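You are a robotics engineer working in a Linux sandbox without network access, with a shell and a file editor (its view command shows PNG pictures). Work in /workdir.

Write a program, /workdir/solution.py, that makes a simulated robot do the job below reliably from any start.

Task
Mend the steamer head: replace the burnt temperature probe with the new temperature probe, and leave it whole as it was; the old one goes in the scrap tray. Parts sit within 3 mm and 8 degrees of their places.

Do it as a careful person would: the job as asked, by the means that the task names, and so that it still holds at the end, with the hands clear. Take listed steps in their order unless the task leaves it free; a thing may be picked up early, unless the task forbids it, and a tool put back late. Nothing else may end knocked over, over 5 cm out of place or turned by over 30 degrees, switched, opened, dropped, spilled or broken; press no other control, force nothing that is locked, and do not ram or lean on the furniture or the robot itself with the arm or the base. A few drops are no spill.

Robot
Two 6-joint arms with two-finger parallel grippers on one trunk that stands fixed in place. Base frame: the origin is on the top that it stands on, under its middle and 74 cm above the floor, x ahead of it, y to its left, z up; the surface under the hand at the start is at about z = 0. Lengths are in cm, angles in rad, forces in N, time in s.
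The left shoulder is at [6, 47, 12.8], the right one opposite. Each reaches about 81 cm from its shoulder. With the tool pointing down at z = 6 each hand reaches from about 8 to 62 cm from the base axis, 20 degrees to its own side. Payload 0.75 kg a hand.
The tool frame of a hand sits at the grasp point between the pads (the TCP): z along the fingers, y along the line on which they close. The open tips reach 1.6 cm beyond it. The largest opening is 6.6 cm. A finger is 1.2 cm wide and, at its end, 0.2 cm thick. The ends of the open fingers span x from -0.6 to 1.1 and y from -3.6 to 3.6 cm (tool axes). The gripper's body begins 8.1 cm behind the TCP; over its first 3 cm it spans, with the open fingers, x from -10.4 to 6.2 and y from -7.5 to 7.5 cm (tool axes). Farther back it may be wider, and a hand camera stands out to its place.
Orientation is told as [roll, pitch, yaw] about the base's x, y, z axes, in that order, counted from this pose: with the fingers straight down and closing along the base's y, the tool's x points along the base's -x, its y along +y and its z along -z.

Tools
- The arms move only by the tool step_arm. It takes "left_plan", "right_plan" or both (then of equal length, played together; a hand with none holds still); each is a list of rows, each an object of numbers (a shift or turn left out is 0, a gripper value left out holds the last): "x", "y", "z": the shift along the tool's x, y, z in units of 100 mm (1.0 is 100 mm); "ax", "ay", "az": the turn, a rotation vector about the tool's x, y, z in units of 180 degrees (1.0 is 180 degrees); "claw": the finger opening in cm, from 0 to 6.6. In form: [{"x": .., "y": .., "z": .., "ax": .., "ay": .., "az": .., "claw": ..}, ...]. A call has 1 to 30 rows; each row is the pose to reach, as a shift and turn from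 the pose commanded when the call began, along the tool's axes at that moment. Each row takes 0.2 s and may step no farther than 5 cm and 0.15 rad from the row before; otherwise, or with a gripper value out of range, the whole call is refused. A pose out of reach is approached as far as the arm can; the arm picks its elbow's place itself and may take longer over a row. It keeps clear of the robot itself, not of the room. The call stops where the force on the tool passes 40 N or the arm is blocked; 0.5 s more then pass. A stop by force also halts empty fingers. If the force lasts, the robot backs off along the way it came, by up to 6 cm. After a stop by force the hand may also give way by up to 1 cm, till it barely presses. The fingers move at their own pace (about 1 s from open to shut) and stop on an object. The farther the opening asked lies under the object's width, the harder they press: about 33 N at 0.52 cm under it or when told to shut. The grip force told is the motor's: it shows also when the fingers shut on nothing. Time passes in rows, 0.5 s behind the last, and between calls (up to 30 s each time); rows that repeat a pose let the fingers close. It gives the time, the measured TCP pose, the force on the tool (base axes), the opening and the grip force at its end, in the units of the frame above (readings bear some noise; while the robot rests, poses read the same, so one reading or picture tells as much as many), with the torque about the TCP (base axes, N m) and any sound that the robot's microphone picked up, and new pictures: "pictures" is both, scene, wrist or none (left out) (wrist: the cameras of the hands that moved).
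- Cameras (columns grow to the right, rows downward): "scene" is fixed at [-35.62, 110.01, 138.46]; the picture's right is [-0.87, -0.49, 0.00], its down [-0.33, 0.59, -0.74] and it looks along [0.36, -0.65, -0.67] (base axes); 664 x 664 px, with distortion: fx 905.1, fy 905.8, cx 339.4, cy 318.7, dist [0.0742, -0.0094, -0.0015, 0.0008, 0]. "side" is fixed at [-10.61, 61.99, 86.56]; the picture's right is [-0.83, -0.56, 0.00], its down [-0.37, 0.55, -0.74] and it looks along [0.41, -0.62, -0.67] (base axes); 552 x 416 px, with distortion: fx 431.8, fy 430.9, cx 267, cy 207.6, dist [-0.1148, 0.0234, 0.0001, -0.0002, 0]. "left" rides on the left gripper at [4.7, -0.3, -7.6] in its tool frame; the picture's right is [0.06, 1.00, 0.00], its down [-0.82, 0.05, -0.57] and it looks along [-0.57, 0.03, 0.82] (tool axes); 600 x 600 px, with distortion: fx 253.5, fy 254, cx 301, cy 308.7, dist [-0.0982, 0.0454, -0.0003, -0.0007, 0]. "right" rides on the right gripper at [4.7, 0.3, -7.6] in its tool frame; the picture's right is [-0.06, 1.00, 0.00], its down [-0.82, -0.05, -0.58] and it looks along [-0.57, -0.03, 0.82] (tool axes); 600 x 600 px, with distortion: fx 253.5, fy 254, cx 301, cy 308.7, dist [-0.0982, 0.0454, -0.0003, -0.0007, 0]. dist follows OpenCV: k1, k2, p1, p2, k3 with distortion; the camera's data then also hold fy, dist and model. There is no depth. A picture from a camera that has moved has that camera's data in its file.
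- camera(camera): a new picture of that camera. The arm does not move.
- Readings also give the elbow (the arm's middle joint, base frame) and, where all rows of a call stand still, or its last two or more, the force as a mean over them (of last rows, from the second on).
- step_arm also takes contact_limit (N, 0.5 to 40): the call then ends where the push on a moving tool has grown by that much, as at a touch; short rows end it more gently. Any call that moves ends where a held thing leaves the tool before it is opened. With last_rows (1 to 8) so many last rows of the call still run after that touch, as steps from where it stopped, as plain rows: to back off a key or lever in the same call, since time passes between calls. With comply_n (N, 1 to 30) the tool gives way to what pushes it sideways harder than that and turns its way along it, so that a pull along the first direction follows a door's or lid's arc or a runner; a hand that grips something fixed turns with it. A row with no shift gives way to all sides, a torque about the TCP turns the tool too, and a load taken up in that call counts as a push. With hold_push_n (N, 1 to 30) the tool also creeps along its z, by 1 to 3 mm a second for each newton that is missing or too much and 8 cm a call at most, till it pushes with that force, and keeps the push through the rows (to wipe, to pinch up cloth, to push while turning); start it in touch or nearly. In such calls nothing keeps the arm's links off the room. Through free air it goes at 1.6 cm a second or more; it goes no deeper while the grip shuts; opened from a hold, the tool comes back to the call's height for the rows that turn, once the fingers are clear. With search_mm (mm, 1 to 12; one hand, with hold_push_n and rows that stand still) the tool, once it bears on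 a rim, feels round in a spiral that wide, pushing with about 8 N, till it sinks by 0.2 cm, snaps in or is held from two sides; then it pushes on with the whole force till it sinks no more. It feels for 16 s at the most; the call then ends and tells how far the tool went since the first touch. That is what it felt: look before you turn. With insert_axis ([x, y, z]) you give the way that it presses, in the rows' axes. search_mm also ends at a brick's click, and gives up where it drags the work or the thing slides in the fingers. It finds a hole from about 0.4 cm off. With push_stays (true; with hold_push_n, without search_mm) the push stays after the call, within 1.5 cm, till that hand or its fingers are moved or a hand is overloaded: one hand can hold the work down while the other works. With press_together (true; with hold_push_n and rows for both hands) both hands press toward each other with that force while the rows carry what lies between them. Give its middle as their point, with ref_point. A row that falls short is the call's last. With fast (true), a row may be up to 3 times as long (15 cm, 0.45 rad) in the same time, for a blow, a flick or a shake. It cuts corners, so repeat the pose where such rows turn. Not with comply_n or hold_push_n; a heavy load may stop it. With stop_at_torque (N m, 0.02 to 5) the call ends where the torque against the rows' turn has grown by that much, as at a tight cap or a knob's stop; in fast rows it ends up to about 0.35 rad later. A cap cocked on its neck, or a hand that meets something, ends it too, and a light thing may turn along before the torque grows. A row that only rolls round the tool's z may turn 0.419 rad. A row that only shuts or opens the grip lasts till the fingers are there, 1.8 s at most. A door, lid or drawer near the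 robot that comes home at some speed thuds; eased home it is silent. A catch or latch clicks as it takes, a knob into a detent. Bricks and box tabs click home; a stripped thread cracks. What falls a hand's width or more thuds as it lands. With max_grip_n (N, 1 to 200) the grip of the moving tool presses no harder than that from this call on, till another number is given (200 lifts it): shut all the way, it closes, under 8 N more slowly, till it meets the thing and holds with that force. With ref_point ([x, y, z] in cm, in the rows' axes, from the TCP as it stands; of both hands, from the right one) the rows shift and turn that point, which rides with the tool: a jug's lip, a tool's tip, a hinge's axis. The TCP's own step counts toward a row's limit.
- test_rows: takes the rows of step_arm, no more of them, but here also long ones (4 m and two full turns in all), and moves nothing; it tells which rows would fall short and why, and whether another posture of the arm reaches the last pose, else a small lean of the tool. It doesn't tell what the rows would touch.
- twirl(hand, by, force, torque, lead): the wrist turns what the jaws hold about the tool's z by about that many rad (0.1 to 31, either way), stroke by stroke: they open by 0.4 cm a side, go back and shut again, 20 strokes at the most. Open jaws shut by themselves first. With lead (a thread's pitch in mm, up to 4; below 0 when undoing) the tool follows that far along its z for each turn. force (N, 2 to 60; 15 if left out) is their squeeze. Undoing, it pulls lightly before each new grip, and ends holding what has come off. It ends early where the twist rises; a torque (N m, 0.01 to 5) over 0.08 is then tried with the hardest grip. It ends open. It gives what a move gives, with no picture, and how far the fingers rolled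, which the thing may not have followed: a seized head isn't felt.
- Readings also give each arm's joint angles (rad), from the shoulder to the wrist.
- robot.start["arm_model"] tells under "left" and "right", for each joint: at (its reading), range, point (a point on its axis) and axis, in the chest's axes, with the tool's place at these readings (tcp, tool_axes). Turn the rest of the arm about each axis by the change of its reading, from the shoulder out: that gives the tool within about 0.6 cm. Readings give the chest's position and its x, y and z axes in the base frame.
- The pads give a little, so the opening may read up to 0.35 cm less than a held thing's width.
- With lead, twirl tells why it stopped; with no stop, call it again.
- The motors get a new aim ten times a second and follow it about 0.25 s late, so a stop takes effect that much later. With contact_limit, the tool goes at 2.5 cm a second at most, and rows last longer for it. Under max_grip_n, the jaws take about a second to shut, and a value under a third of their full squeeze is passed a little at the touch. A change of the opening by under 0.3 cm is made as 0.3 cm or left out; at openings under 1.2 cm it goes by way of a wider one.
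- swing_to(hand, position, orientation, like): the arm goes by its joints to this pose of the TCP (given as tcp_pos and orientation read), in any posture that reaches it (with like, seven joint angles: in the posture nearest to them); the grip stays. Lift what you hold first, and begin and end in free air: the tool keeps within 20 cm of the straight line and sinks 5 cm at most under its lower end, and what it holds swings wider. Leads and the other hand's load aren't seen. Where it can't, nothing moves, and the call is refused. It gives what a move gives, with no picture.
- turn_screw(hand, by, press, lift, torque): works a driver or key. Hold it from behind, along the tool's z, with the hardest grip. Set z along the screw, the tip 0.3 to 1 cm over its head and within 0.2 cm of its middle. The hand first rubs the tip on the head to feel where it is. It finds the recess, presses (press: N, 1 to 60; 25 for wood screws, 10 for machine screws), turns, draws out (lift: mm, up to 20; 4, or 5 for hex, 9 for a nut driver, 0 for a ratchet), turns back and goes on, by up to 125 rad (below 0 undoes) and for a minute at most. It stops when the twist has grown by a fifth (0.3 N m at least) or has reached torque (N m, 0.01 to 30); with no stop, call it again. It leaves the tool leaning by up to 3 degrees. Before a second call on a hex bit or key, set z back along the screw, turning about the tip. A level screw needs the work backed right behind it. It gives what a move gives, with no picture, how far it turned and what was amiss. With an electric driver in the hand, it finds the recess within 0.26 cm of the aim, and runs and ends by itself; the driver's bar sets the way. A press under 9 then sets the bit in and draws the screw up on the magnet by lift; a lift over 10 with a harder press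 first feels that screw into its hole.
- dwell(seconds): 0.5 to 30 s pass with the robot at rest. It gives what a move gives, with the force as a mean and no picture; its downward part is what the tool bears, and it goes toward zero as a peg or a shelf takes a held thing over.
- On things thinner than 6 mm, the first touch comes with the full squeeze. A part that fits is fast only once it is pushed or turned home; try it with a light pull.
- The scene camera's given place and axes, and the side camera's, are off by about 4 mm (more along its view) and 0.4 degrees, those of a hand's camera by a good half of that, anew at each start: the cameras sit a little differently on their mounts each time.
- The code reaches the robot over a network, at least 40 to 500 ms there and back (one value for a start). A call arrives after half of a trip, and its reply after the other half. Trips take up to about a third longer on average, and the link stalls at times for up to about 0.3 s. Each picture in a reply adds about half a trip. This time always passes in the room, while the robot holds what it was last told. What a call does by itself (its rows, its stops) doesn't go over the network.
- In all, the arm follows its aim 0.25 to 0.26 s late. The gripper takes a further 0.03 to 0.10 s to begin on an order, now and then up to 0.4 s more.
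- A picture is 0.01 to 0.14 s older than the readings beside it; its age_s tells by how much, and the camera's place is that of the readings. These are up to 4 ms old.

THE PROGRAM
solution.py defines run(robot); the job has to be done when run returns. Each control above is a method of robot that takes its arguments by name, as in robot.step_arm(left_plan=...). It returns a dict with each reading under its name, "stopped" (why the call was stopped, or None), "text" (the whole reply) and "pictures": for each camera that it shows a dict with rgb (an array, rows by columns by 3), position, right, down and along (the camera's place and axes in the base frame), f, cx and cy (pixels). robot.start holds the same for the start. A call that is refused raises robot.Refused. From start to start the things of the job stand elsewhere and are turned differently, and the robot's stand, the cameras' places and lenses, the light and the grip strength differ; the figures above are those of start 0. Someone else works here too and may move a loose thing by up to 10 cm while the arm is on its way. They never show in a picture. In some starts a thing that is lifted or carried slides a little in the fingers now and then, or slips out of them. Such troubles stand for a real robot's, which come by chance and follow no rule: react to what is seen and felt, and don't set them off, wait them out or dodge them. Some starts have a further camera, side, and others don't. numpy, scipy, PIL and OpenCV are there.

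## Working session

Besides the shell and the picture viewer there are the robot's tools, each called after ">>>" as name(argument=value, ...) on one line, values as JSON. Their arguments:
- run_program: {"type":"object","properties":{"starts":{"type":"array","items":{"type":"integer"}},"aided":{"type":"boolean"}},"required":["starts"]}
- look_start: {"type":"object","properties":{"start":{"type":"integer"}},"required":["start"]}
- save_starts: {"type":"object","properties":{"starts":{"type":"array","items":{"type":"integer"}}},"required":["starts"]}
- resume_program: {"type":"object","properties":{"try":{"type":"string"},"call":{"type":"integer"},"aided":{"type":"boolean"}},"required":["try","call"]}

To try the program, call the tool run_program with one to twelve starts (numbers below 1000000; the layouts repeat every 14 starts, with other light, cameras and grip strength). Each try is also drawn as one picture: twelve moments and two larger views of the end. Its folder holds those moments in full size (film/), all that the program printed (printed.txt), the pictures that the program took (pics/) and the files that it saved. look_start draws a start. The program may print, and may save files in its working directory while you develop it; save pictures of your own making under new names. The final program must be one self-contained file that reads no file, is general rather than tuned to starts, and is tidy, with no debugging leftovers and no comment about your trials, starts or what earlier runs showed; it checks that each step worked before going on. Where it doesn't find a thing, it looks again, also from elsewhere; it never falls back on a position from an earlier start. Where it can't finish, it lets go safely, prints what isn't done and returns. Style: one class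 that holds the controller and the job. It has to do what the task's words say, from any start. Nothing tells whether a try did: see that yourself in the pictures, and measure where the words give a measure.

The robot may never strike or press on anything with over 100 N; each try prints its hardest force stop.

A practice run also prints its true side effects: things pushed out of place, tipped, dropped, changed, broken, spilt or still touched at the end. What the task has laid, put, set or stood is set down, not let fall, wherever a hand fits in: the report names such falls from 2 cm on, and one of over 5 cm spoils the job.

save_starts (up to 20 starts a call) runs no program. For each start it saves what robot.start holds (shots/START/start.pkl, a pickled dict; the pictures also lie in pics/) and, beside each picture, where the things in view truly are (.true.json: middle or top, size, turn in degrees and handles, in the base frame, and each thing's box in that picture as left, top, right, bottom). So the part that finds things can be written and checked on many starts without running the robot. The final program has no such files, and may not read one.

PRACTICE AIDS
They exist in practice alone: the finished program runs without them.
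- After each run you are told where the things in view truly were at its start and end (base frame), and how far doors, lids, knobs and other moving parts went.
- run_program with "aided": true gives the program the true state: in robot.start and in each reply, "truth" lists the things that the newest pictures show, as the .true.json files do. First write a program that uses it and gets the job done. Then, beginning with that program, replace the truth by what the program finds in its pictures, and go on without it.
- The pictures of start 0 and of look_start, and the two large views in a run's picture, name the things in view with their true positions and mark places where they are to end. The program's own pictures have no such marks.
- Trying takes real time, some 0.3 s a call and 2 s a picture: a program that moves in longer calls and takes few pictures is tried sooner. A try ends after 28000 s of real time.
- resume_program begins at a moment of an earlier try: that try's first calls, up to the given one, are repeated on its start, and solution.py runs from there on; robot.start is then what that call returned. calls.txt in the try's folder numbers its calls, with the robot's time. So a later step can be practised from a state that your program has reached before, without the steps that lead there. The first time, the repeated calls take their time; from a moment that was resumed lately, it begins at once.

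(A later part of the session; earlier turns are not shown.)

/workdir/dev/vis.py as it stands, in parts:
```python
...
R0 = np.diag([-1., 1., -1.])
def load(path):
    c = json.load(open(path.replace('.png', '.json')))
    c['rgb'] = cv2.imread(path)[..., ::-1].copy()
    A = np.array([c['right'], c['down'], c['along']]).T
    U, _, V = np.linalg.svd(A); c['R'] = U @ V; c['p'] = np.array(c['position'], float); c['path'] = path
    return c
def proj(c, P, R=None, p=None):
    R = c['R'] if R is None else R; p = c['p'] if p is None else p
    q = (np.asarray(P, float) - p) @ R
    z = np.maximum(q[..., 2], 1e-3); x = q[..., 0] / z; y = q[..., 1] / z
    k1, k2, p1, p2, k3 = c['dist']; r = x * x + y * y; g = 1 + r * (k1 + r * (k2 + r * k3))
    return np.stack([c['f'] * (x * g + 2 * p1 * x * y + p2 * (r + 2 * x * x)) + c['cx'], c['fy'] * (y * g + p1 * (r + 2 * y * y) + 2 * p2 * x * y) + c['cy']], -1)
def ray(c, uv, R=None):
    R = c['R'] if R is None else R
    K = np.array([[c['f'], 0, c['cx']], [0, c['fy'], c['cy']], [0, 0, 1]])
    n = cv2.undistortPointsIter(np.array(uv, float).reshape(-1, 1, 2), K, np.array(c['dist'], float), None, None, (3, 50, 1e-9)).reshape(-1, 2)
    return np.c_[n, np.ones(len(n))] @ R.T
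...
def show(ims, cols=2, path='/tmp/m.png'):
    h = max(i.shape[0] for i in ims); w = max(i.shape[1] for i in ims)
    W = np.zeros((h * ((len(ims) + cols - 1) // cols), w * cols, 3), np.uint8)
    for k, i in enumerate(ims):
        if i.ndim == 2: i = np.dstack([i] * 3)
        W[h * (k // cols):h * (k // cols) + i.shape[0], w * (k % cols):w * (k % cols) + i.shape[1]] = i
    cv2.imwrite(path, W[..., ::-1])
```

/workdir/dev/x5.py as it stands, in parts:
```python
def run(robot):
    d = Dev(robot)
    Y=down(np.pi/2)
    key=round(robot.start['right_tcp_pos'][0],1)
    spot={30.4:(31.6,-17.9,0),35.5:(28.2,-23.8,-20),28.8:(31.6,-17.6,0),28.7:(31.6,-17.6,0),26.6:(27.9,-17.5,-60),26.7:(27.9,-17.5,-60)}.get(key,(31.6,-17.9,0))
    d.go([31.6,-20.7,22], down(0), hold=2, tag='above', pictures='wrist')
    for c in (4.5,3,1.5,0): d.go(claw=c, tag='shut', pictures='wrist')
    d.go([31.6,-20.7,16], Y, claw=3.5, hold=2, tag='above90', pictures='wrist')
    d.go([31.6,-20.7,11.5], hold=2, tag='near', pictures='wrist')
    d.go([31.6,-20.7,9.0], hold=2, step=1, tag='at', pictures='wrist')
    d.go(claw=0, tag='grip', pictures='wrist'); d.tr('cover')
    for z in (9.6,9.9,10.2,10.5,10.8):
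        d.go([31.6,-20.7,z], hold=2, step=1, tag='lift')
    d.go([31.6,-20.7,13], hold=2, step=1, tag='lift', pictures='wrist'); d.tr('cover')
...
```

View /tmp/m.png

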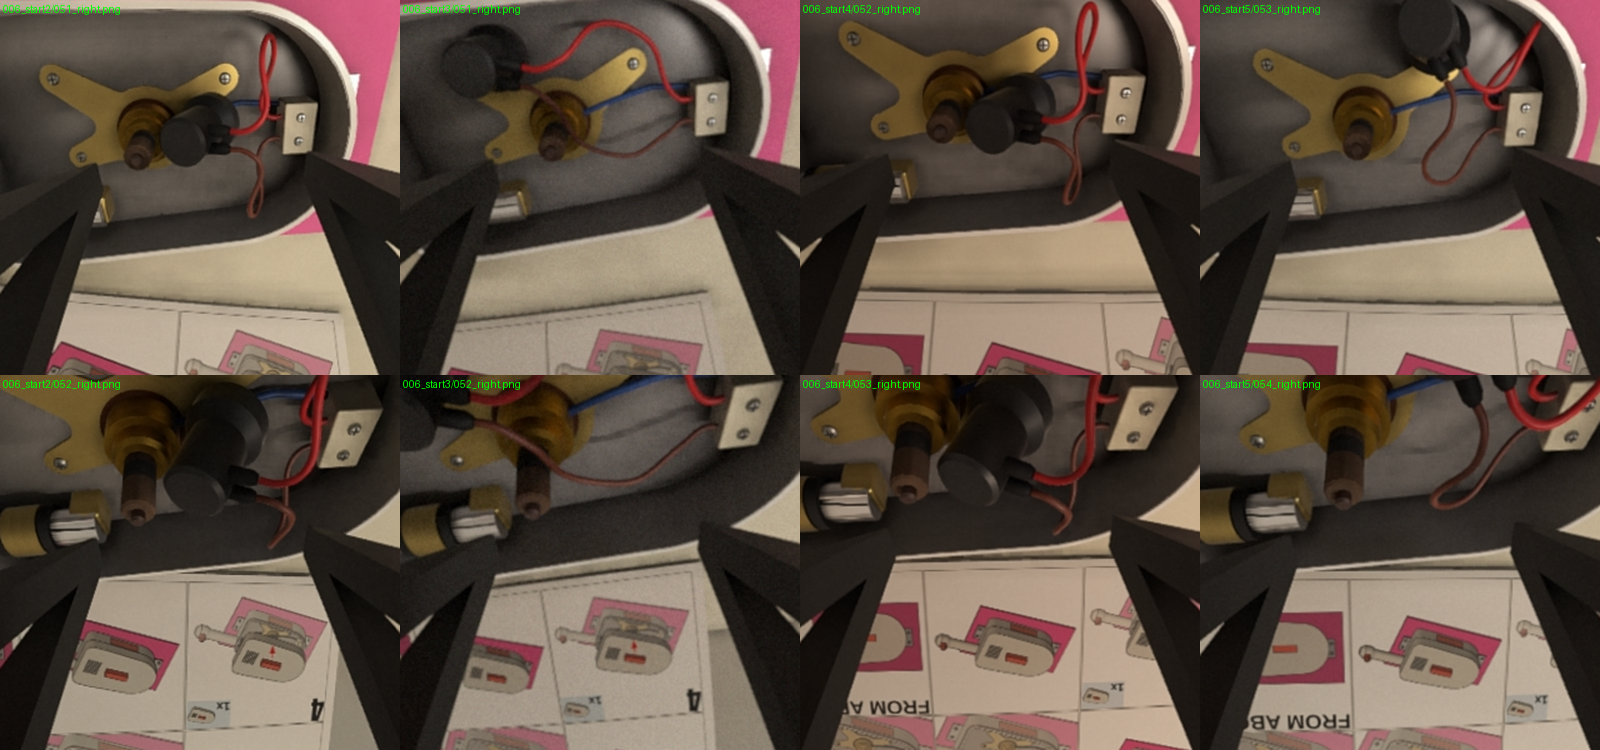

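```bash
cd /workdir/dev && cat >> vis.py <<'E'

GRAY, RED, BRASS = (1/3, 1/3, 1/3), (1., -1., 0.), (.3, .7, -1.)
def hull(circles, z, gap=.35):
    """points and outward normals round the convex hull of circles (x, y, r), given counter-clockwise"""
    C = np.array(circles, float); n = len(C); P, N = [], []
    if n == 1:
        a = np.linspace(0, 2*np.pi, max(12, int(2*np.pi*C[0,2]/gap)), endpoint=False); N = np.c_[np.cos(a), np.sin(a)]; P = C[0,:2] + C[0,2]*N
        return np.c_[P, np.full(len(P), z)], np.c_[N, np.zeros(len(P))]
    d = np.roll(C, -1, 0) - C; L = np.hypot(d[:,0], d[:,1])
    ang = np.arctan2(d[:,1], d[:,0]) - np.arccos(np.clip(-d[:,2]/L, -1, 1))
    for i in range(n):
        span = (ang[i] - ang[i-1]) % (2*np.pi); k = int(span*C[i,2]/gap + .5)
        for a in ang[i-1] + span*(np.arange(k)+.5)/max(k,1):
            v = np.array([np.cos(a), np.sin(a)]); P.append(C[i,:2] + C[i,2]*v); N.append(v)
        v = np.array([np.cos(ang[i]), np.sin(ang[i])]); j = (i+1) % n
        a, b = C[i,:2] + C[i,2]*v, C[j,:2] + C[j,2]*v; k = int(np.linalg.norm(b-a)/gap + .5)
        for t in (np.arange(k)+.5)/max(k,1): P.append(a + t*(b-a)); N.append(v)
    P, N = np.array(P), np.array(N)
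    return np.c_[P, np.full(len(P), z)], np.c_[N, np.zeros(len(P))]
ANG = np.linspace(0, 2*np.pi, 720, endpoint=False); DIRS = np.c_[np.cos(ANG), np.sin(ANG)]
def hull_sdf(circles, Q):
    C = np.array(circles, float); n = len(C)
    rel = Q[:, None, :2] - C[None, :, :2]
    dirs = rel / np.linalg.norm(rel, axis=2, keepdims=True)
    if n > 1:
        d = np.roll(C, -1, 0) - C; L = np.hypot(d[:,0], d[:,1])
        ang = np.arctan2(d[:,1], d[:,0]) - np.arccos(np.clip(-d[:,2]/L, -1, 1))
        dirs = np.concatenate([dirs, np.broadcast_to(np.c_[np.cos(ang), np.sin(ang)], dirs.shape)], 1)
    return ((dirs * Q[:, None, :2]).sum(2) - (dirs @ C[:, :2].T + C[:, 2]).max(2)).max(1)
def box(x0, x1, y0, y1, r=0.): return [(x1-r, y0+r, r), (x1-r, y1-r, r), (x0+r, y1-r, r), (x0+r, y0+r, r)]
def dee(w, y0, r, y1, rn): return [(w-r, y0+r, r), (0, y1-rn, rn), (-w+r, y0+r, r)]
def edges(c, uv, nrm, chan, reach, least=4.):
    """offset along nrm of the strongest fall of the channel"""
    if 'img' not in c: c['img'] = cv2.GaussianBlur(c['rgb'].astype(np.float32), (0, 0), .7)
    t = np.arange(-reach-1, reach+1.01, .5); tan = nrm[:, ::-1] * [1, -1]; prof = 0
    for s in (-1.5, 0, 1.5):
        g = (uv[:, None] + s*tan[:, None] + t[None, :, None]*nrm[:, None]).astype(np.float32)
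        prof = prof + cv2.remap(c['img'], g[..., 0], g[..., 1], cv2.INTER_LINEAR, borderMode=cv2.BORDER_REPLICATE)/3
    v = (prof * np.asarray(chan, float).reshape(-1, 1, 3)).sum(2)
    G = (v[:, :-4] - v[:, 4:]); tt = t[2:-2]
    k = np.argmax(G * np.exp(-.5*(tt/reach)**2), 1); i = np.arange(len(uv))
    k = np.clip(k, 1, len(tt)-2)
    k = np.clip(k + np.argmax(np.stack([G[i, k-1], G[i, k], G[i, k+1]]), 0) - 1, 1, len(tt)-2)
    a, b, e = G[i, k-1], G[i, k], G[i, k+1]
    ok = (b >= a) & (b >= e) & (b > least)
    off = tt[k] + .5*np.clip(.5*(a-e)/np.minimum(a-2*b+e, -1e-6), -1, 1)
    return off, ok, b
E
cat > ba.py <<'E'
from vis import *
from scipy.optimize import least_squares
from scipy.sparse import lil_matrix
import sys
O = np.array([31.6, -21., 0])
M0 = dict(mx=8.3, my0=-12.3, my1=13.3, mz=.1, rw=5.9, ry0=-8.9, rr=1.5, ry1=9.5, rn=5.3, rz=5., rt=.35,
  cw=6.6, cy0=-9.6, cr=2.2, cy1=10.2, cn=6., cz=7.4, vx=2.15, vy=-7.55, vd=.6, vw=.2, hx=.8, hy0=-2.6, hy1=3., hz=8.8,
  pr=2.35, pz=1.4, a1x=-2.9, a1y=-4.4, a2x=1.4, a2y=-3.9, a3x=-2.3, a3y=4.4, ae=.7, ar=1.3, br=.42, bz=3.3, tx=1.25, ty0=7., ty1=8.5, tz=3.)
def curves(m):
    c = {'mat': (box(-m['mx'], m['mx'], m['my0'], m['my1']), m['mz'], RED, 1),
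     'rim_in': (dee(m['rw'], m['ry0'], m['rr'], m['ry1'], m['rn']), m['rz'], GRAY, -1),
     'rim_out': (dee(m['rw']+m['rt'], m['ry0']-m['rt'], m['rr']+m['rt'], m['ry1']+m['rt'], m['rn']+m['rt']), m['rz'], (0, .5, .5), 1),
     'cover': (dee(m['cw'], m['cy0'], m['cr'], m['cy1'], m['cn']), m['cz'], (0, .3, .7), 1),
     'handle': (box(-m['hx'], m['hx'], m['hy0'], m['hy1'], .2), m['hz'], RED, 1),
     'disc': ([(0, 0, m['pr'])], m['pz'], BRASS, 1), 'bore': ([(0, 0, m['br'])], m['bz'], (.6, .4, 0), -1),
     'term': (box(-m['tx'], m['tx'], m['ty0'], m['ty1']), m['tz'], GRAY, 1)}
    for k in '123': c['arm'+k] = ([(0, 0, m['ar']), (m[f'a{k}x'], m[f'a{k}y'], m['ae'])], m['pz'], BRASS, 1)
    for k in range(6): c[f'vent{k}'] = (box(-m['vx'], m['vx'], m['vy']+k*m['vd']-m['vw']/2, m['vy']+k*m['vd']+m['vw']/2), m['cz'], GRAY, -1)
    return c
def cross(P, p, z): return P + (p - P) * ((z - P[:, 2]) / (p[2] - P[:, 2]))[:, None]
def samples(c, m, R, p):
    cv = curves(m); out = []
    names = ['mat', 'cover', 'handle'] + [f'vent{k}' for k in range(6)] if c['kind'] == 'closed' else ['mat', 'rim_in', 'rim_out', 'disc', 'arm1', 'arm2', 'arm3', 'term'] + (['bore'] if c['kind'] == 'empty' else [])
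    if 'dark' not in c:
        g = cv2.GaussianBlur(c['rgb'].max(2), (0, 0), 1); d = cv2.morphologyEx((g < 42).astype(np.uint8), cv2.MORPH_OPEN, np.ones((7, 7)))
        n, lab = cv2.connectedComponents(d); keep = set(lab[-1]) | set(lab[330:, 0]) | set(lab[330:, -1]); keep.discard(0)
        f = np.isin(lab, list(keep)); f[:245] = False
        c['dark'] = cv2.dilate(f.astype(np.uint8), np.ones((11, 11))) if c['kind'] == 'closed' else np.zeros((600, 600), np.uint8)
        o = c.get('opening', 6.6); yy, xx = np.mgrid[:600, :600]
        c['dark'] |= ((yy > 245) & (np.abs(xx - 303 - .06*(yy-255)) > o*12 - 6 + np.maximum(yy-285, 0)*(.03+o*.06))).astype(np.uint8)
    for nme in names:
        circ, z, ch, sg = cv[nme]
        P, N = hull(circ, z, .12 if nme == 'bore' else .6 if nme in ('mat', 'cover', 'rim_in', 'rim_out') else .3)
        ok = np.ones(len(P), bool); toward = ((p - P) * N).sum(1) > 0
        if nme == 'mat':
            ok &= (hull_sdf(cv['cover'][0], cross(P, p, m['cz'])) > .3) if c['kind'] == 'closed' else (hull_sdf(cv['rim_out'][0], cross(P, p, m['rz'])) > .3)
            ok &= hull_sdf(cv['cover'][0], cross(P, p, 3)) > .3
            ok &= ~((P[:, 1] < -12) & (P[:, 0] > -2.5)) & ~((P[:, 1] > 13) & (abs(P[:, 0]) < 2.5))
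        if nme in ('handle', 'rim_out'): ok &= ~toward
        if nme == 'cover': ok &= ~toward
        if nme == 'term': ok &= ~toward
        if nme.startswith('vent'): ok &= hull_sdf(cv['handle'][0], cross(P, p, m['hz'])) > .2
        if nme in ('disc', 'arm1', 'arm2', 'arm3'):
            for o in ('disc', 'arm1', 'arm2', 'arm3'):
                if o != nme: ok &= hull_sdf(cv[o][0], P) > .15
            ok &= hull_sdf(cv['rim_in'][0], cross(P, p, m['rz'])) < -.2
            for zz, r in ((2.6, 1.7), (3.4, 1.7), (5, 1.3), (6.6, 1.3)) if c['kind'] == 'open' else ((2.6, 1.7), (3.4, 1.2)):
                ok &= np.hypot(*cross(P, p, zz)[:, :2].T) > r
        uv = proj(c, P, R, p); ok &= (uv > 8).all(1) & (uv < 591).all(1) & (((P - p) @ R)[:, 2] > .55*np.linalg.norm(P - p, axis=1))
        ok[ok] &= c['dark'][uv[ok, 1].astype(int), uv[ok, 0].astype(int)] == 0
        if not ok.any(): continue
        P, N, uv = P[ok], N[ok], uv[ok]
        t = proj(c, P + .01*np.cross(N, [0, 0, 1]), R, p) - uv; n = t[:, ::-1]*[1, -1]; n /= np.linalg.norm(n, axis=1, keepdims=True)
        sc = ((proj(c, P + .01*N, R, p) - uv) * n).sum(1)*100; n *= np.sign(sc)[:, None]
        out.append((nme, P, uv, n, abs(sc), np.array(ch)*sg))
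    return out
def measure(c, m, reach):
    R, p = pose(c, c['x']); obs = []
    for nme, P, uv, n, sc, ch in samples(c, m, R, p):
        r = min(reach, 2.5) if nme.startswith('vent') else reach
        if nme.startswith('vent') and reach > 4: continue
        off, ok, b = edges(c, uv, n, ch, r)
        if ok.any(): obs.append((nme, (uv + off[:, None]*n)[ok], sc[ok], ray(c, (uv + off[:, None]*n)[ok], np.eye(3))))
    c['obs'] = obs
def pose(c, x): return Ro.from_rotvec(x[3:]).as_matrix() @ c['R'], c['p'] - O + x[:3]
def resid(c, x, cv, fs=1.):
    R, p = pose(c, x); out = []
    for nme, uv, sc, d in c['obs']:
        d = (d*[1/fs, 1/fs, 1]) @ R.T; Q = p + d*((cv[nme][1] - p[2])/d[:, 2])[:, None]
        out.append(hull_sdf(cv[nme][0], Q)*sc)
    return np.concatenate(out)
def fit1(c, m, reaches):
    cv = curves(m)
    for reach in reaches:
        measure(c, m, reach)
        c['x'] = least_squares(lambda x: np.r_[resid(c, x, cv), x[:3], x[3:]*20], c['x'], loss='cauchy', f_scale=reach/5, x_scale=[1, 1, 1, .05, .05, .05], max_nfev=8).x
def draw(c, m, k=2):
    im = cv2.resize(c['rgb'], None, fx=k, fy=k, interpolation=cv2.INTER_CUBIC); R, p = pose(c, c['x'])
    for nme, P, uv, n, sc, ch in samples(c, m, R, p):
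        for u in uv: cv2.circle(im, tuple(int(v) for v in ((u+.5)*k-.5)*16), 14, (0, 255, 0), -1, cv2.LINE_AA, 4)
    return im
def pics(run):
    log = pickle.load(open(f'../runs/{run}/log.pkl', 'rb')); fs = sorted(glob.glob(f'../runs/{run}/pics/*right.png'))
    L = [(t, r) for t, r, _ in log if 'right' in r.get('pictures', {})]
    out = []
    for f, (t, r) in zip(fs[-len(L):], L):
        c = load(f); c['tag'] = t; c['opening'] = r['right_opening']; c['run'] = run; c['x'] = np.zeros(6)
        c['tp'] = np.array(r['right_tcp_pos']); c['tR'] = Ro.from_euler('xyz', r['right_orientation']).as_matrix() @ R0; c['truth'] = r.get('truth'); c['q'] = r['right_joint angles']
        out.append(c)
    return out
if __name__ == '__main__':
    cs = []
    def add(L, idx, kind):
        for i in idx: L[i]['kind'] = kind; cs.append(L[i])
    L = pics('002_start1'); add(L, [0, 3, 4], 'closed'); add(L, [10, 11, 12, 13, 14], 'open')
    L = pics('004_start1'); add(L, [i for i, c in enumerate(L) if c['tag'] == 'look'], 'empty')
    for s in (2, 3, 4, 5):
        L = pics(f'006_start{s}'); add(L, [0, 5, 6], 'closed'); add(L, [13, 14, 15, 23, 24], 'open')
    m = dict(M0)
    for c in cs: fit1(c, m, (16, 10, 6))
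    keys = [k for k in m if k not in ('cw', 'cy0', 'cy1')]
    runs = sorted({c['run'][-1] for c in cs})
    for reach in (6, 4, 3, 2.5):
        for c in cs: fit1(c, m, (reach,))
        def unpack(v): return {**m, **dict(zip(keys, v[:len(keys)]))}, v[len(keys):len(keys)+len(runs)], v[len(keys)+len(runs):].reshape(-1, 6)
        def f(v):
            mm, fs, X = unpack(v); cv = curves(mm)
            return np.concatenate([np.r_[resid(c, x, cv, 1+fs[runs.index(c['run'][-1])]), x[:3]*.3, x[3:]*5] for c, x in zip(cs, X)] + [[(mm[k]-M0[k])*(100 if k == 'mz' else .3) for k in keys], fs*float(sys.argv[1])])
        v0 = np.r_[[m[k] for k in keys], np.zeros(len(runs)), np.concatenate([c['x'] for c in cs])]
        S = lil_matrix((len(f(v0)), len(v0))); S[:, :len(keys)+len(runs)] = 1; r = 0
        for i, c in enumerate(cs):
            n = len(resid(c, c['x'], curves(m))) + 6; S[r:r+n, len(keys)+len(runs)+6*i:len(keys)+len(runs)+6*i+6] = 1; r += n
        from scipy.optimize._numdiff import approx_derivative, group_columns
        S = S.tocsr(); grp = group_columns(S); v = v0
        for it in range(4):
            r = f(v); J = approx_derivative(f, v, method='2-point', abs_step=1e-5, sparsity=(S, grp)).toarray(); w = 1/(1+(r/(reach/6))**2); w[-len(keys)-len(runs):] = 1
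            v = v - np.linalg.solve(J.T @ (J*w[:, None]), J.T @ (w*r))
        m, fs, X = unpack(v)
        for c, x in zip(cs, X): c['x'] = x
        print(reach, np.median(abs(f(v))), fs)
    print({k: round(float(v), 3) for k, v in m.items()})
    for c in cs:
        r = resid(c, c['x'], curves(m)); print(c['path'][8:18], c['path'][-13:-10], c['kind'][:2], 'n', len(r), 'med %.2f' % np.median(abs(r)), 'dp(tool)', (c['tR'].T @ c['x'][:3]).round(2), 'dR(base)', np.degrees(c['x'][3:]).round(1))
    pickle.dump((m, cs), open('ba.pkl', 'wb'))
E
time python3 ba.py 1 | cut -c1-900
```

```text
6 0.1561274909080481 [ 0.001 -0.005 -0.001 -0.001  0.001]
4 0.14033961303906156 [-0.     0.     0.001  0.     0.   ]
3 0.11800296279703038 [0.    0.001 0.001 0.001 0.   ]
2.5 0.11241301961461751 [0.001 0.001 0.001 0.001 0.001]
{'mx': 8.399, 'my0': -12.379, 'my1': 13.358, 'mz': 0.1, 'rw': 5.983, 'ry0': -8.806, 'rr': 1.594, 'ry1': 9.4, 'rn': 5.22, 'rz': 4.701, 'rt': 0.326, 'cw': 6.6, 'cy0': -9.6, 'cr': 2.787, 'cy1': 10.2, 'cn': 5.966, 'cz': 6.881, 'vx': 2.172, 'vy': -7.551, 'vd': 0.592, 'vw': 0.216, 'hx': 0.773, 'hy0': -2.74, 'hy1': 2.804, 'hz': 8.28, 'pr': 2.275, 'pz': 1.259, 'a1x': -2.964, 'a1y': -4.348, 'a2x': 1.19, 'a2y': -3.955, 'a3x': -2.373, 'a3y': 4.163, 'ae': 0.691, 'ar': 1.224, 'br': 0.494, 'bz': 3.169, 'tx': 1.282, 'ty0': 7.0, 'ty1': 8.515, 'tz': 2.735}
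002_start1 001 cl n 184 med 0.16 dp(tool) [-0.12 -0.2   1.11] dR(base) [ 0.1 -0.1  0. ]
002_start1 004 cl n 262 med 0.15 dp(tool) [-0.05 -0.07  1.27] dR(base) [0.7 0.4 0. ]
002_start1 005 cl n 210 med 0.15 dp(tool) [-0.12 -0.07  1.2 ] dR(base) [0.6 0.4 0. ]
002_start1 021 op n 316 med 0.14 dp(tool) [-0.17 -0.18  1.02] dR(base) [ 0.1 -0.  -0. ]
002_start1 022 op n 287 med 0.15 dp(tool) [-0.16 -0.19  1.01] dR(base) [ 0.1 -0.   0. ]
002_start1 023 op n 265 med 0.11 dp(tool) [-0.09 -0.08  1.03] dR(base) [0.3 0.4 0.1]
002_start1 024 op n 274 med 0.13 dp(tool) [-0.3  -0.15  1.01] dR(base) [-0.2  0.1  0.1]
002_start1 026 op n 288 med 0.13 dp(tool) [-0.38 -0.19  0.99] dR(base) [0.2 0.  0. ]
004_start1 085 em n 230 med 0.10 dp(tool) [-0.11 -0.05  1.01] dR(base) [0.3 0.4 0.1]
004_start1 086 em n 291 med 0.12 dp(tool) [-0.3  -0.05  0.97] dR(base) [ 0.3  0.3 -0.1]
004_start1 087 em n 256 med 0.17 dp(tool) [-0.18 -0.15  0.98] dR(base) [ 0.1 -0.   0. ]
004_start1 089 em n 204 med 0.16 dp(tool) [-0.1  -0.14  0.94] dR(base) [ 0.2  0.1 -0.1]
004_start1 090 em n 217 med 0.14 dp(tool) [-0.3  -0.15  1.01] dR(base) [-0.2  0.   0.1]
004_start1 091 em n 192 med 0.17 dp(tool) [-0.18 -0.16  0.99] dR(base) [-0.1  0.1  0.1]
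004_start1 093 em n 251 med 0.13 dp(tool) [-0.31 -0.16  0.97] dR(base) [0.2 0.  0. ]
004_start1 094 em n 309 med 0.14 dp(tool) [-0.17 -0.16  1.01] dR(base) [ 0.1 -0.   0. ]
006_start2 001 cl n 334 med 0.19 dp(tool) [0.13 0.14 0.43] dR(base) [2.9 0.7 0.8]
006_start2 007 cl n 268 med 0.22 dp(tool) [-0.01  0.12  0.77] dR(base) [3.3 0.7 0.4]
006_start2 008 cl n 212 med 0.20 dp(tool) [-0.1   0.13  0.73] dR(base) [3.2 0.6 0. ]
006_start2 026 op n 287 med 0.15 dp(tool) [0.22 0.12 0.23] dR(base) [2.8 0.4 0.2]
006_start2 028 op n 195 med 0.13 dp(tool) [ 0.11 -0.1   0.26] dR(base) [ 2.3 -0.9 -1. ]
006_start2 029 op n 185 med 0.15 dp(tool) [-0.1   0.12  0.5 ] dR(base) [ 2.8  0.6 -0.1]
006_start2 051 op n 243 med 0.14 dp(tool) [0.16 0.11 0.19] dR(base) [ 2.7  0.4 -0. ]
006_start2 052 op n 92 med 0.48 dp(tool) [-0.61 -0.45  0.05] dR(base) [3.  5.6 0.4]
006_start3 001 cl n 339 med 0.24 dp(tool) [0.11 0.65 0.36] dR(base) [ 1.5  0.1 -3.7]
006_start3 007 cl n 248 med 0.20 dp(tool) [-0.19  0.62  0.53] dR(base) [ 1.9  0.6 -3.9]
006_start3 008 cl n 203 med 0.23 dp(tool) [-0.25  0.61  0.48] dR(base) [ 1.8  0.7 -4. ]
006_start3 026 op n 293 med 0.19 dp(tool) [0.2  0.65 0.17] dR(base) [ 1.4 -0.2 -4. ]
006_start3 028 op n 206 med 0.19 dp(tool) [0.   0.48 0.18] dR(base) [ 1.3  1.8 -3.8]
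006_start3 029 op n 188 med 0.16 dp(tool) [-0.29  0.6   0.26] dR(base) [ 1.3  0.5 -4. ]
006_start3 051 op n 246 med 0.20 dp(tool) [0.17 0.62 0.15] dR(base) [ 1.4 -0.2 -4. ]
006_start3 052 op n 63 med 0.50 dp(tool) [-1.06  0.68  0.1 ] dR(base) [ 2.9  6.5 -3.5]
006_start4 001 cl n 186 med 0.21 dp(tool) [-0.34  0.52  1.27] dR(base) [-0.6 -2.7  0.3]
006_start4 007 cl n 263 med 0.23 dp(tool) [-0.87  0.08  1.2 ] dR(base) [-0.  -2.4  0.7]
006_start4 008 cl n 188 med 0.23 dp(tool) [-0.88  0.09  1.17] dR(base) [-0.  -2.4  0.9]
006_start4 026 op n 296 med 0.19 dp(tool) [-0.34  0.42  1.17] dR(base) [-0.6 -2.5  0.8]
006_start4 028 op n 187 med 0.17 dp(tool) [-0.38  0.13  1.04] dR(base) [-1.2 -1.9  0.5]
006_start4 029 op n 171 med 0.12 dp(tool) [-0.9   0.03  0.95] dR(base) [-0.4 -2.2  1.2]
006_start4 052 op n 237 med 0.19 dp(tool) [-0.34  0.42  1.15] dR(base) [-0.5 -2.5  1. ]
006_start4 053 op n 160 med 0.25 dp(tool) [0.06 0.58 0.59] dR(base) [ 0.5 -1.5  2.4]
006_start5 001 cl n 181 med 0.19 dp(tool) [-0.22 -0.31  0.96] dR(base) [1.2 0.7 0.5]
006_start5 007 cl n 265 med 0.21 dp(tool) [ 0.03 -0.01  1.27] dR(base) [1.7 0.8 0.3]
006_start5 009 cl n 219 med 0.22 dp(tool) [-0.01 -0.04  1.22] dR(base) [1.5 0.8 0. ]
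006_start5 027 op n 292 med 0.18 dp(tool) [-0.27 -0.31  0.87] dR(base) [1.1 0.7 0.1]
006_start5 029 op n 186 med 0.16 dp(tool) [ 0.15 -0.1   0.7 ] dR(base) [ 1.2 -0.  -0.5]
006_start5 030 op n 174 med 0.14 dp(tool) [-0.02 -0.05  0.96] dR(base) [1.1 0.8 0. ]
006_start5 053 op n 250 med 0.18 dp(tool) [-0.3  -0.34  0.83] dR(base) [1.  0.7 0. ]
006_start5 054 op n 137 med 0.22 dp(tool) [-0.09 -0.52  0.87] dR(base) [ 0.1  1.3 -0.3]
real	0m29.628s
user	0m30.394s
sys	0m1.178s
```

```bash
cd /workdir/dev && python3 - <<'E'
from ba import *
L=pics('006_start2'); ims=[]
for i in (0,2,4):
    im=L[i]['rgb'][220:480,130:470]; im=(255*(im/255.)**.5).astype(np.uint8); im=cv2.resize(im,None,fx=2.4,fy=2.4,interpolation=cv2.INTER_CUBIC); ims.append(im); print(L[i]['opening'])
m,cs=pickle.load(open('ba.pkl','rb'))
ims.append(draw(cs[16],m,2)[80:704,200:1016])
show(ims)
E
```

```text
6.6
2.99
0.0
```

View /tmp/m.png

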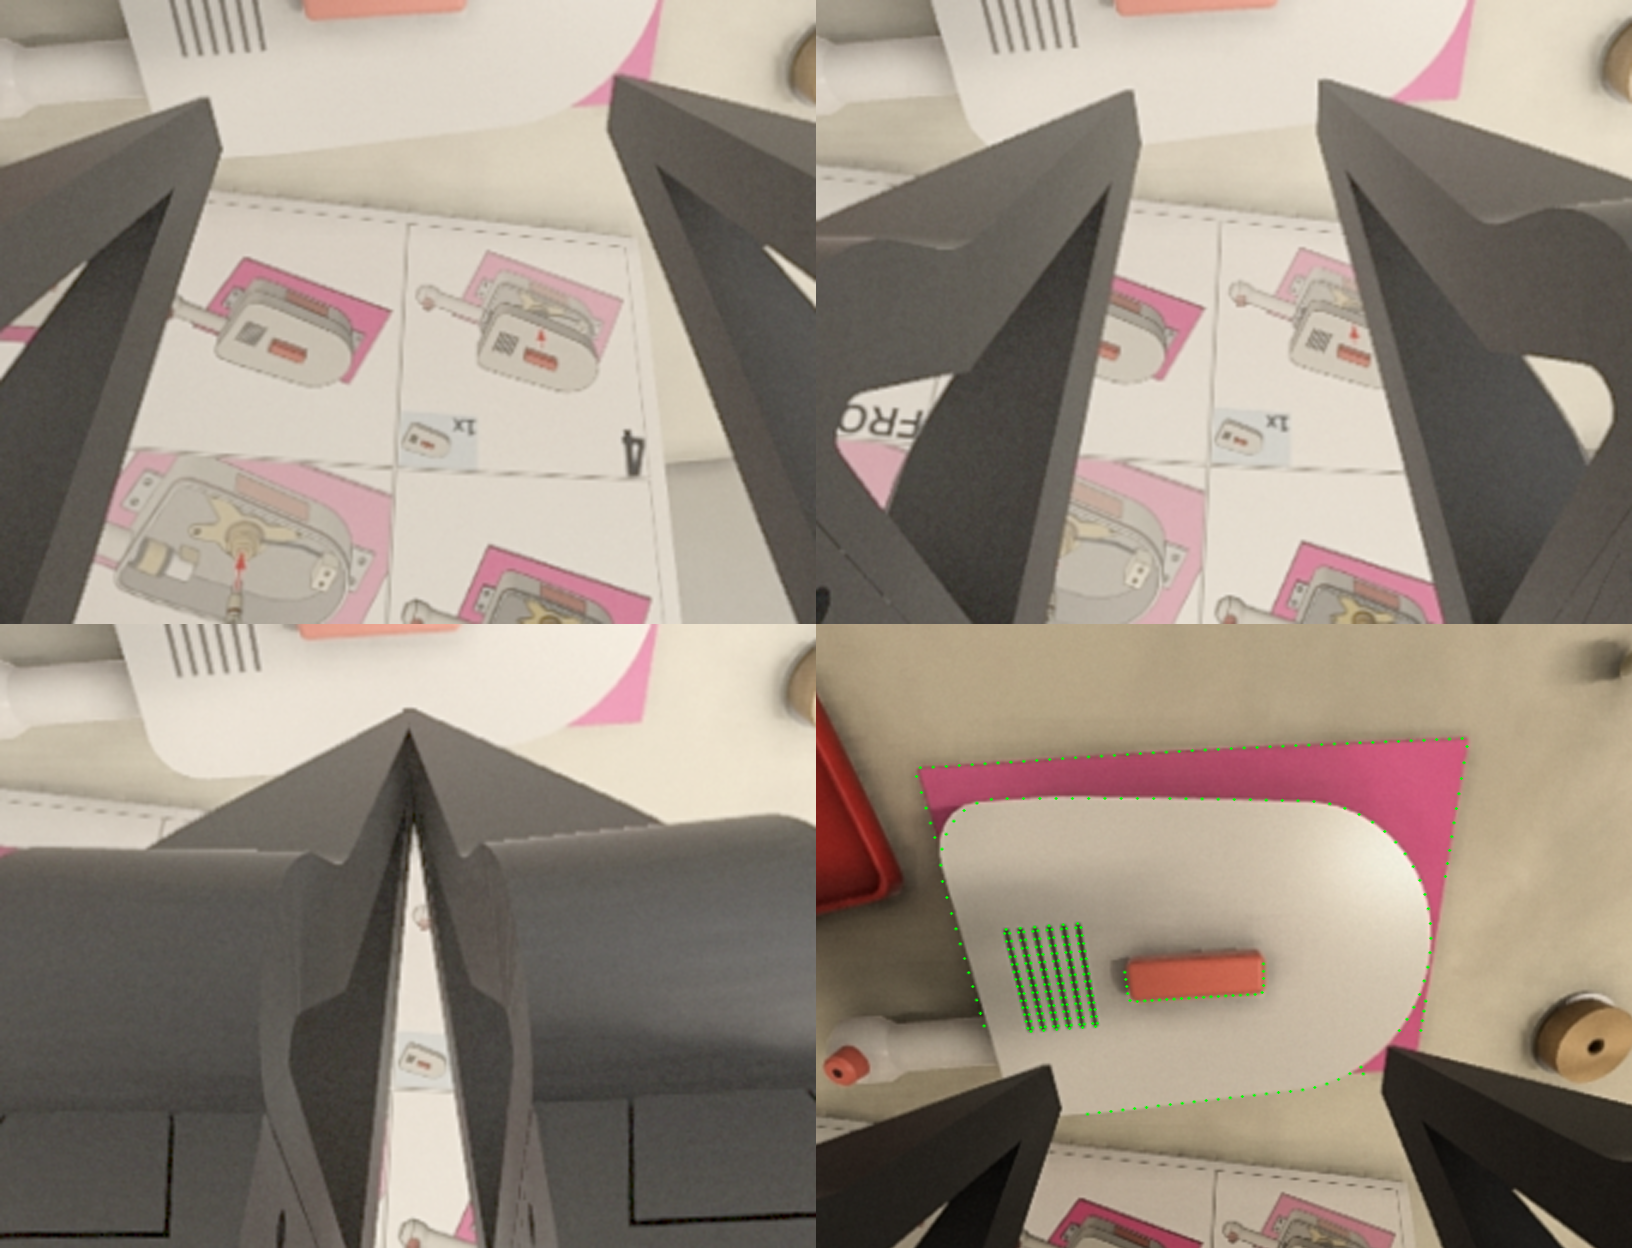

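```bash
cd /workdir/dev && cat > fing.py <<'E'
from ba import *
# finger on the +y side, measured from the half opening; lines as end points
F0 = np.array([[.5, .0, 1.6], [-.5, .0, 1.6], [.5, .15, 1.6], [1.15, 1.5, -1.5], [-.6, .25, -2.5]])
LINES = [(0, 1, .2, .8, 6), (2, 3, .08, .75, 12), (1, 4, .1, .95, 14)]
def fpts(F, o):
    P, T, S = [], [], []
    for sg in (1, -1):
        G = (F + [0, o/2, 0]) * [1, sg, 1]
        for k, (a, b, t0, t1, n) in enumerate(LINES):
            for t in np.linspace(t0, t1, n): P.append(G[a] + t*(G[b]-G[a])); T.append(G[b]-G[a]); S.append(sg*(1 if k == 1 else -1))
    return np.array(P), np.array(T), np.array(S)
def fproj(c, F, d):
    R = c['tR'].T @ c['R']; p = c['tR'].T @ (c['p'] - c['tp']) + d[:3]; R = Ro.from_rotvec(d[3:]).as_matrix() @ R
    P, T, S = fpts(F, c['opening']); uv = proj(c, P, R, p); t = proj(c, P + .01*T, R, p) - uv
    n = t[:, ::-1]*[1, -1]*S[:, None]; return uv, n/np.linalg.norm(n, axis=1, keepdims=True)
if __name__ == '__main__':
    G = {}
    for s in range(20):
        d = pickle.load(open(f'../shots/{s}/start.pkl', 'rb')); c = load(f'../shots/{s}/pics/000_right.png')
        c['tp'] = np.array(d['right_tcp_pos']); c['tR'] = Ro.from_euler('xyz', d['right_orientation']).as_matrix() @ R0; c['opening'] = d['right_opening']; G[s] = [c]
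    for s in (2, 3, 4, 5): L = pics(f'006_start{s}'); G[s] += L[:4] + L[5:7]
    L = pics('002_start1'); G[1] += [L[0], L[2], L[3]]
    F = F0.copy(); D = np.zeros((20, 6))
    for it, reach in enumerate((16, 12, 8, 5, 3, 3)):
        for s in G:
            for c in G[s]:
                uv, n = fproj(c, F, D[s]); off, ok, b = edges(c, uv, n, -np.array(GRAY), reach, 12); c['fo'] = uv + off[:, None]*n; c['fok'] = ok
        def f(v):
            F_, D_ = v[:15].reshape(5, 3), v[15:].reshape(20, 6); out = []
            for s in G:
                for c in G[s]:
                    uv, n = fproj(c, F_, D_[s]); out.append(((c['fo'] - uv)*n).sum(1)[c['fok']])
            al = np.array([-.574, -.034, .818]); a = D_[:, :3] @ al
            return np.concatenate(out + [(F_ - F0).ravel()*(.3 if it else 30), (D_[:, :3] - a[:, None]*al).ravel()*.2/.2, a*.2/.5, D_[:, 3:].ravel()*.2/.004])
        v = least_squares(f, np.r_[F.ravel(), D.ravel()], loss='cauchy', f_scale=reach/6, max_nfev=8, x_scale='jac').x; F, D = v[:15].reshape(5, 3), v[15:].reshape(20, 6)
        print(reach, np.median(abs(f(v))), np.mean([c['fok'].mean() for s in G for c in G[s]]))
    print(F)
    for s in G:
        c = G[s][0]; print(s, D[s, :3], np.degrees(D[s, 3:]), 'true', c['tR'].T @ (c['p'] - c['tp']) + D[s, :3])
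    pickle.dump((F, D), open('fing.pkl', 'wb'))
    ims = []
    for s, c in ((2, G[2][3]), (19, G[19][0])):
        im = cv2.resize(c['rgb'], None, fx=2, fy=2); uv, n = fproj(c, F, D[s])
        for u, v in zip(uv, n): cv2.line(im, tuple((u*2+.5).astype(int).tolist()), tuple((u*2+.5+6*v).astype(int).tolist()), (0, 255, 0))
        ims.append(im[460:900, 240:960])
    show(ims)
E
time python3 fing.py
```

```text
16 1.4636467667101818 0.9388297872340425
12 1.48627218827975 0.9611037234042553
8 1.3171466008710866 0.8849734042553191
5 1.1370410687086583 0.7938829787234043
3 0.8993873517627959 0.6622340425531915
3 0.8993873517627959 0.6622340425531915
[[ 0.502  0.028  1.544]
 [-0.476  0.031  1.469]
 [ 0.699  0.252  1.702]
 [ 1.293  1.581 -1.42 ]
 [-0.684  0.217 -2.566]]
0 [-0.032  0.014 -0.048] [-0.1   -0.246 -0.084] true [ 4.719  0.346 -7.663]
1 [ 0.002 -0.024 -0.01 ] [ 0.156 -0.004  0.214] true [ 4.638  0.326 -7.647]
2 [-0.026 -0.009 -0.076] [ 0.059 -0.198  0.08 ] true [ 4.779  0.264 -7.735]
3 [ 0.023  0.059 -0.59 ] [-0.499  0.065 -0.367] true [ 4.64   0.26  -8.208]
4 [-0.064  0.013  0.051] [-0.095 -0.419 -0.098] true [ 4.717  0.172 -7.593]
5 [-0.047 -0.026 -0.138] [ 0.182 -0.388  0.181] true [ 4.635  0.333 -7.767]
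6 [ 0.103  0.04  -0.874] [-0.258  0.834 -0.252] true [ 4.881  0.426 -8.493]
7 [-0.097 -0.009 -0.122] [ 0.062 -0.824  0.07 ] true [ 4.669  0.275 -7.737]
8 [-0.032  0.012 -0.158] [-0.069 -0.283 -0.078] true [ 4.554  0.233 -7.824]
9 [ 0.033 -0.04  -0.336] [0.299 0.296 0.231] true [ 4.681  0.288 -8.002]
10 [-0.016  0.037  0.166] [-0.341 -0.361 -0.239] true [ 4.688  0.214 -7.504]
11 [  3.022   2.767 -13.696] [-0.13   0.497  0.199] true [  7.736   2.956 -21.335]
12 [ 0.03  -0.023  0.056] [0.15  0.166 0.18 ] true [ 4.651  0.298 -7.553]
13 [-0.011  0.003 -0.011] [-0.039 -0.079  0.011] true [ 4.63   0.284 -7.667]
14 [ 0.018  0.045 -0.539] [-0.285  0.088 -0.251] true [ 4.611  0.341 -8.205]
15 [-0.033 -0.003 -0.095] [ 0.025 -0.273  0.027] true [ 4.638  0.223 -7.702]
16 [ 0.037  0.036 -1.83 ] [-0.351  0.172 -0.236] true [ 4.66   0.255 -9.472]
17 [-0.01  -0.    -0.029] [ 0.005 -0.079  0.004] true [ 4.613  0.331 -7.65 ]
18 [-0.032 -0.013  0.037] [ 0.096 -0.267  0.086] true [ 4.749  0.231 -7.586]
19 [0.026 0.002 0.013] [ 0.006  0.129 -0.074] true [ 4.624  0.197 -7.647]
real	0m19.160s
user	0m20.319s
sys	0m0.344s
```

View /tmp/m.png

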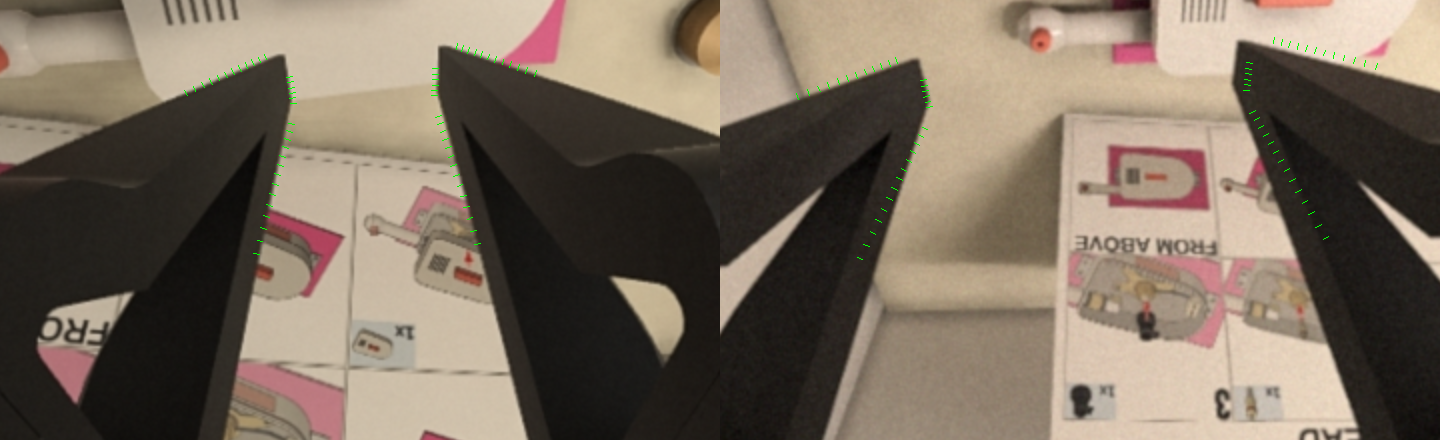

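```bash
cd /workdir/dev && cat >> vis.py <<'E'
def solve(f, v, scale, iters=4):
    """f gives (robust residuals, plain residuals)"""
    v = np.array(v, float)
    for _ in range(iters):
        a, b = f(v); r = np.r_[a, b]; w = np.r_[1/(1+(a/scale)**2), np.ones(len(b))]
        J = np.stack([(np.concatenate(f(v + 1e-5*e)) - r)/1e-5 for e in np.eye(len(v))], 1)
        H = J.T @ (J*w[:, None]); v = v - np.linalg.solve(H, J.T @ (w*r))
    return v, H
E
python3 - <<'E'
s=open('fing.py').read()
s=s.replace("return np.concatenate(out + [(F_","return np.concatenate(out), np.concatenate([(F_")
s=s.replace("v = least_squares(f, np.r_[F.ravel(), D.ravel()], loss='cauchy', f_scale=reach/6, max_nfev=8, x_scale='jac').x;","v = solve(f, np.r_[F.ravel(), D.ravel()], reach/6, 3)[0];").replace("abs(f(v))","abs(f(v)[0])").replace("(.3 if it else 30)","(.3 if it else 300)")
open('fing.py','w').write(s)
s=open('ba.py').read()
s=s.replace("c['x'] = least_squares(lambda x: np.r_[resid(c, x, cv), x[:3], x[3:]*20], c['x'], loss='cauchy', f_scale=reach/5, x_scale=[1, 1, 1, .05, .05, .05], max_nfev=8).x","c['x'] = solve(lambda x: (resid(c, x, cv), np.r_[x[:3], x[3:]*20]), c['x'], reach/5)[0]")
open('ba.py','w').write(s)
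E
time python3 fing.py
```

```text
16 1.378881783498824 0.9388297872340425
12 0.4733979970864361 0.9727393617021277
8 0.25747592751025794 0.9242021276595744
5 0.1705390002970386 0.7044547872340425
3 0.13043975716719952 0.9245345744680851
3 0.1134504645322636 0.9225398936170213
[[ 0.643 -0.012  1.402]
 [-0.071 -0.002  1.424]
 [ 0.84   0.103  1.72 ]
 [ 1.479  1.431 -1.411]
 [-1.4    0.37  -2.18 ]]
0 [-0.022  0.023  0.052] [-0.338  0.123  0.055] true [ 4.73   0.355 -7.563]
1 [-0.045 -0.174  0.559] [-0.067 -0.044  0.066] true [ 4.59   0.177 -7.078]
2 [ 0.027 -0.014 -0.135] [ 0.07   0.049 -0.097] true [ 4.832  0.258 -7.794]
3 [ 0.112  0.211 -0.309] [-0.141 -0.029  0.25 ] true [ 4.729  0.413 -7.926]
4 [-0.471  0.193  0.347] [ 0.308 -0.064  0.167] true [ 4.311  0.351 -7.297]
5 [-0.207 -0.084  0.391] [ 0.181 -0.007  0.216] true [ 4.476  0.275 -7.237]
6 [ 0.219  0.255 -0.203] [-0.001 -0.071 -0.095] true [ 4.997  0.641 -7.822]
7 [-0.059 -0.031 -0.147] [0.035 0.028 0.078] true [ 4.708  0.253 -7.762]
8 [-0.136  0.146  0.406] [ 0.087 -0.007  0.305] true [ 4.451  0.367 -7.259]
9 [ 0.142 -0.148 -0.17 ] [0.132 0.01  0.116] true [ 4.79   0.18  -7.836]
10 [ 0.113  0.27  -0.044] [ 0.476 -0.022  0.067] true [ 4.817  0.448 -7.713]
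11 [-0.249  0.478 -0.118] [ 0.146 -0.251  0.052] true [ 4.465  0.667 -7.757]
12 [ 0.241 -0.054  0.036] [ 0.076 -0.231  0.237] true [ 4.863  0.267 -7.573]
13 [0.019 0.078 0.061] [0.154 0.254 0.353] true [ 4.66   0.359 -7.596]
14 [0.018 0.209 0.009] [ 0.107 -0.082 -0.033] true [ 4.611  0.504 -7.657]
15 [ 0.116  0.042 -0.298] [ 0.292 -0.125  0.142] true [ 4.787  0.268 -7.904]
16 [ 0.059  0.241 -0.039] [0.255 0.189 0.177] true [ 4.683  0.461 -7.681]
17 [ 0.084  0.02  -0.082] [0.124 0.116 0.057] true [ 4.707  0.351 -7.704]
18 [-0.28  -0.059  0.08 ] [ 0.047 -0.063  0.022] true [ 4.501  0.185 -7.543]
19 [ 0.434  0.256 -0.631] [ 0.329 -0.149  0.182] true [ 5.033  0.452 -8.292]
real	0m31.995s
user	0m33.820s
sys	0m0.240s
```

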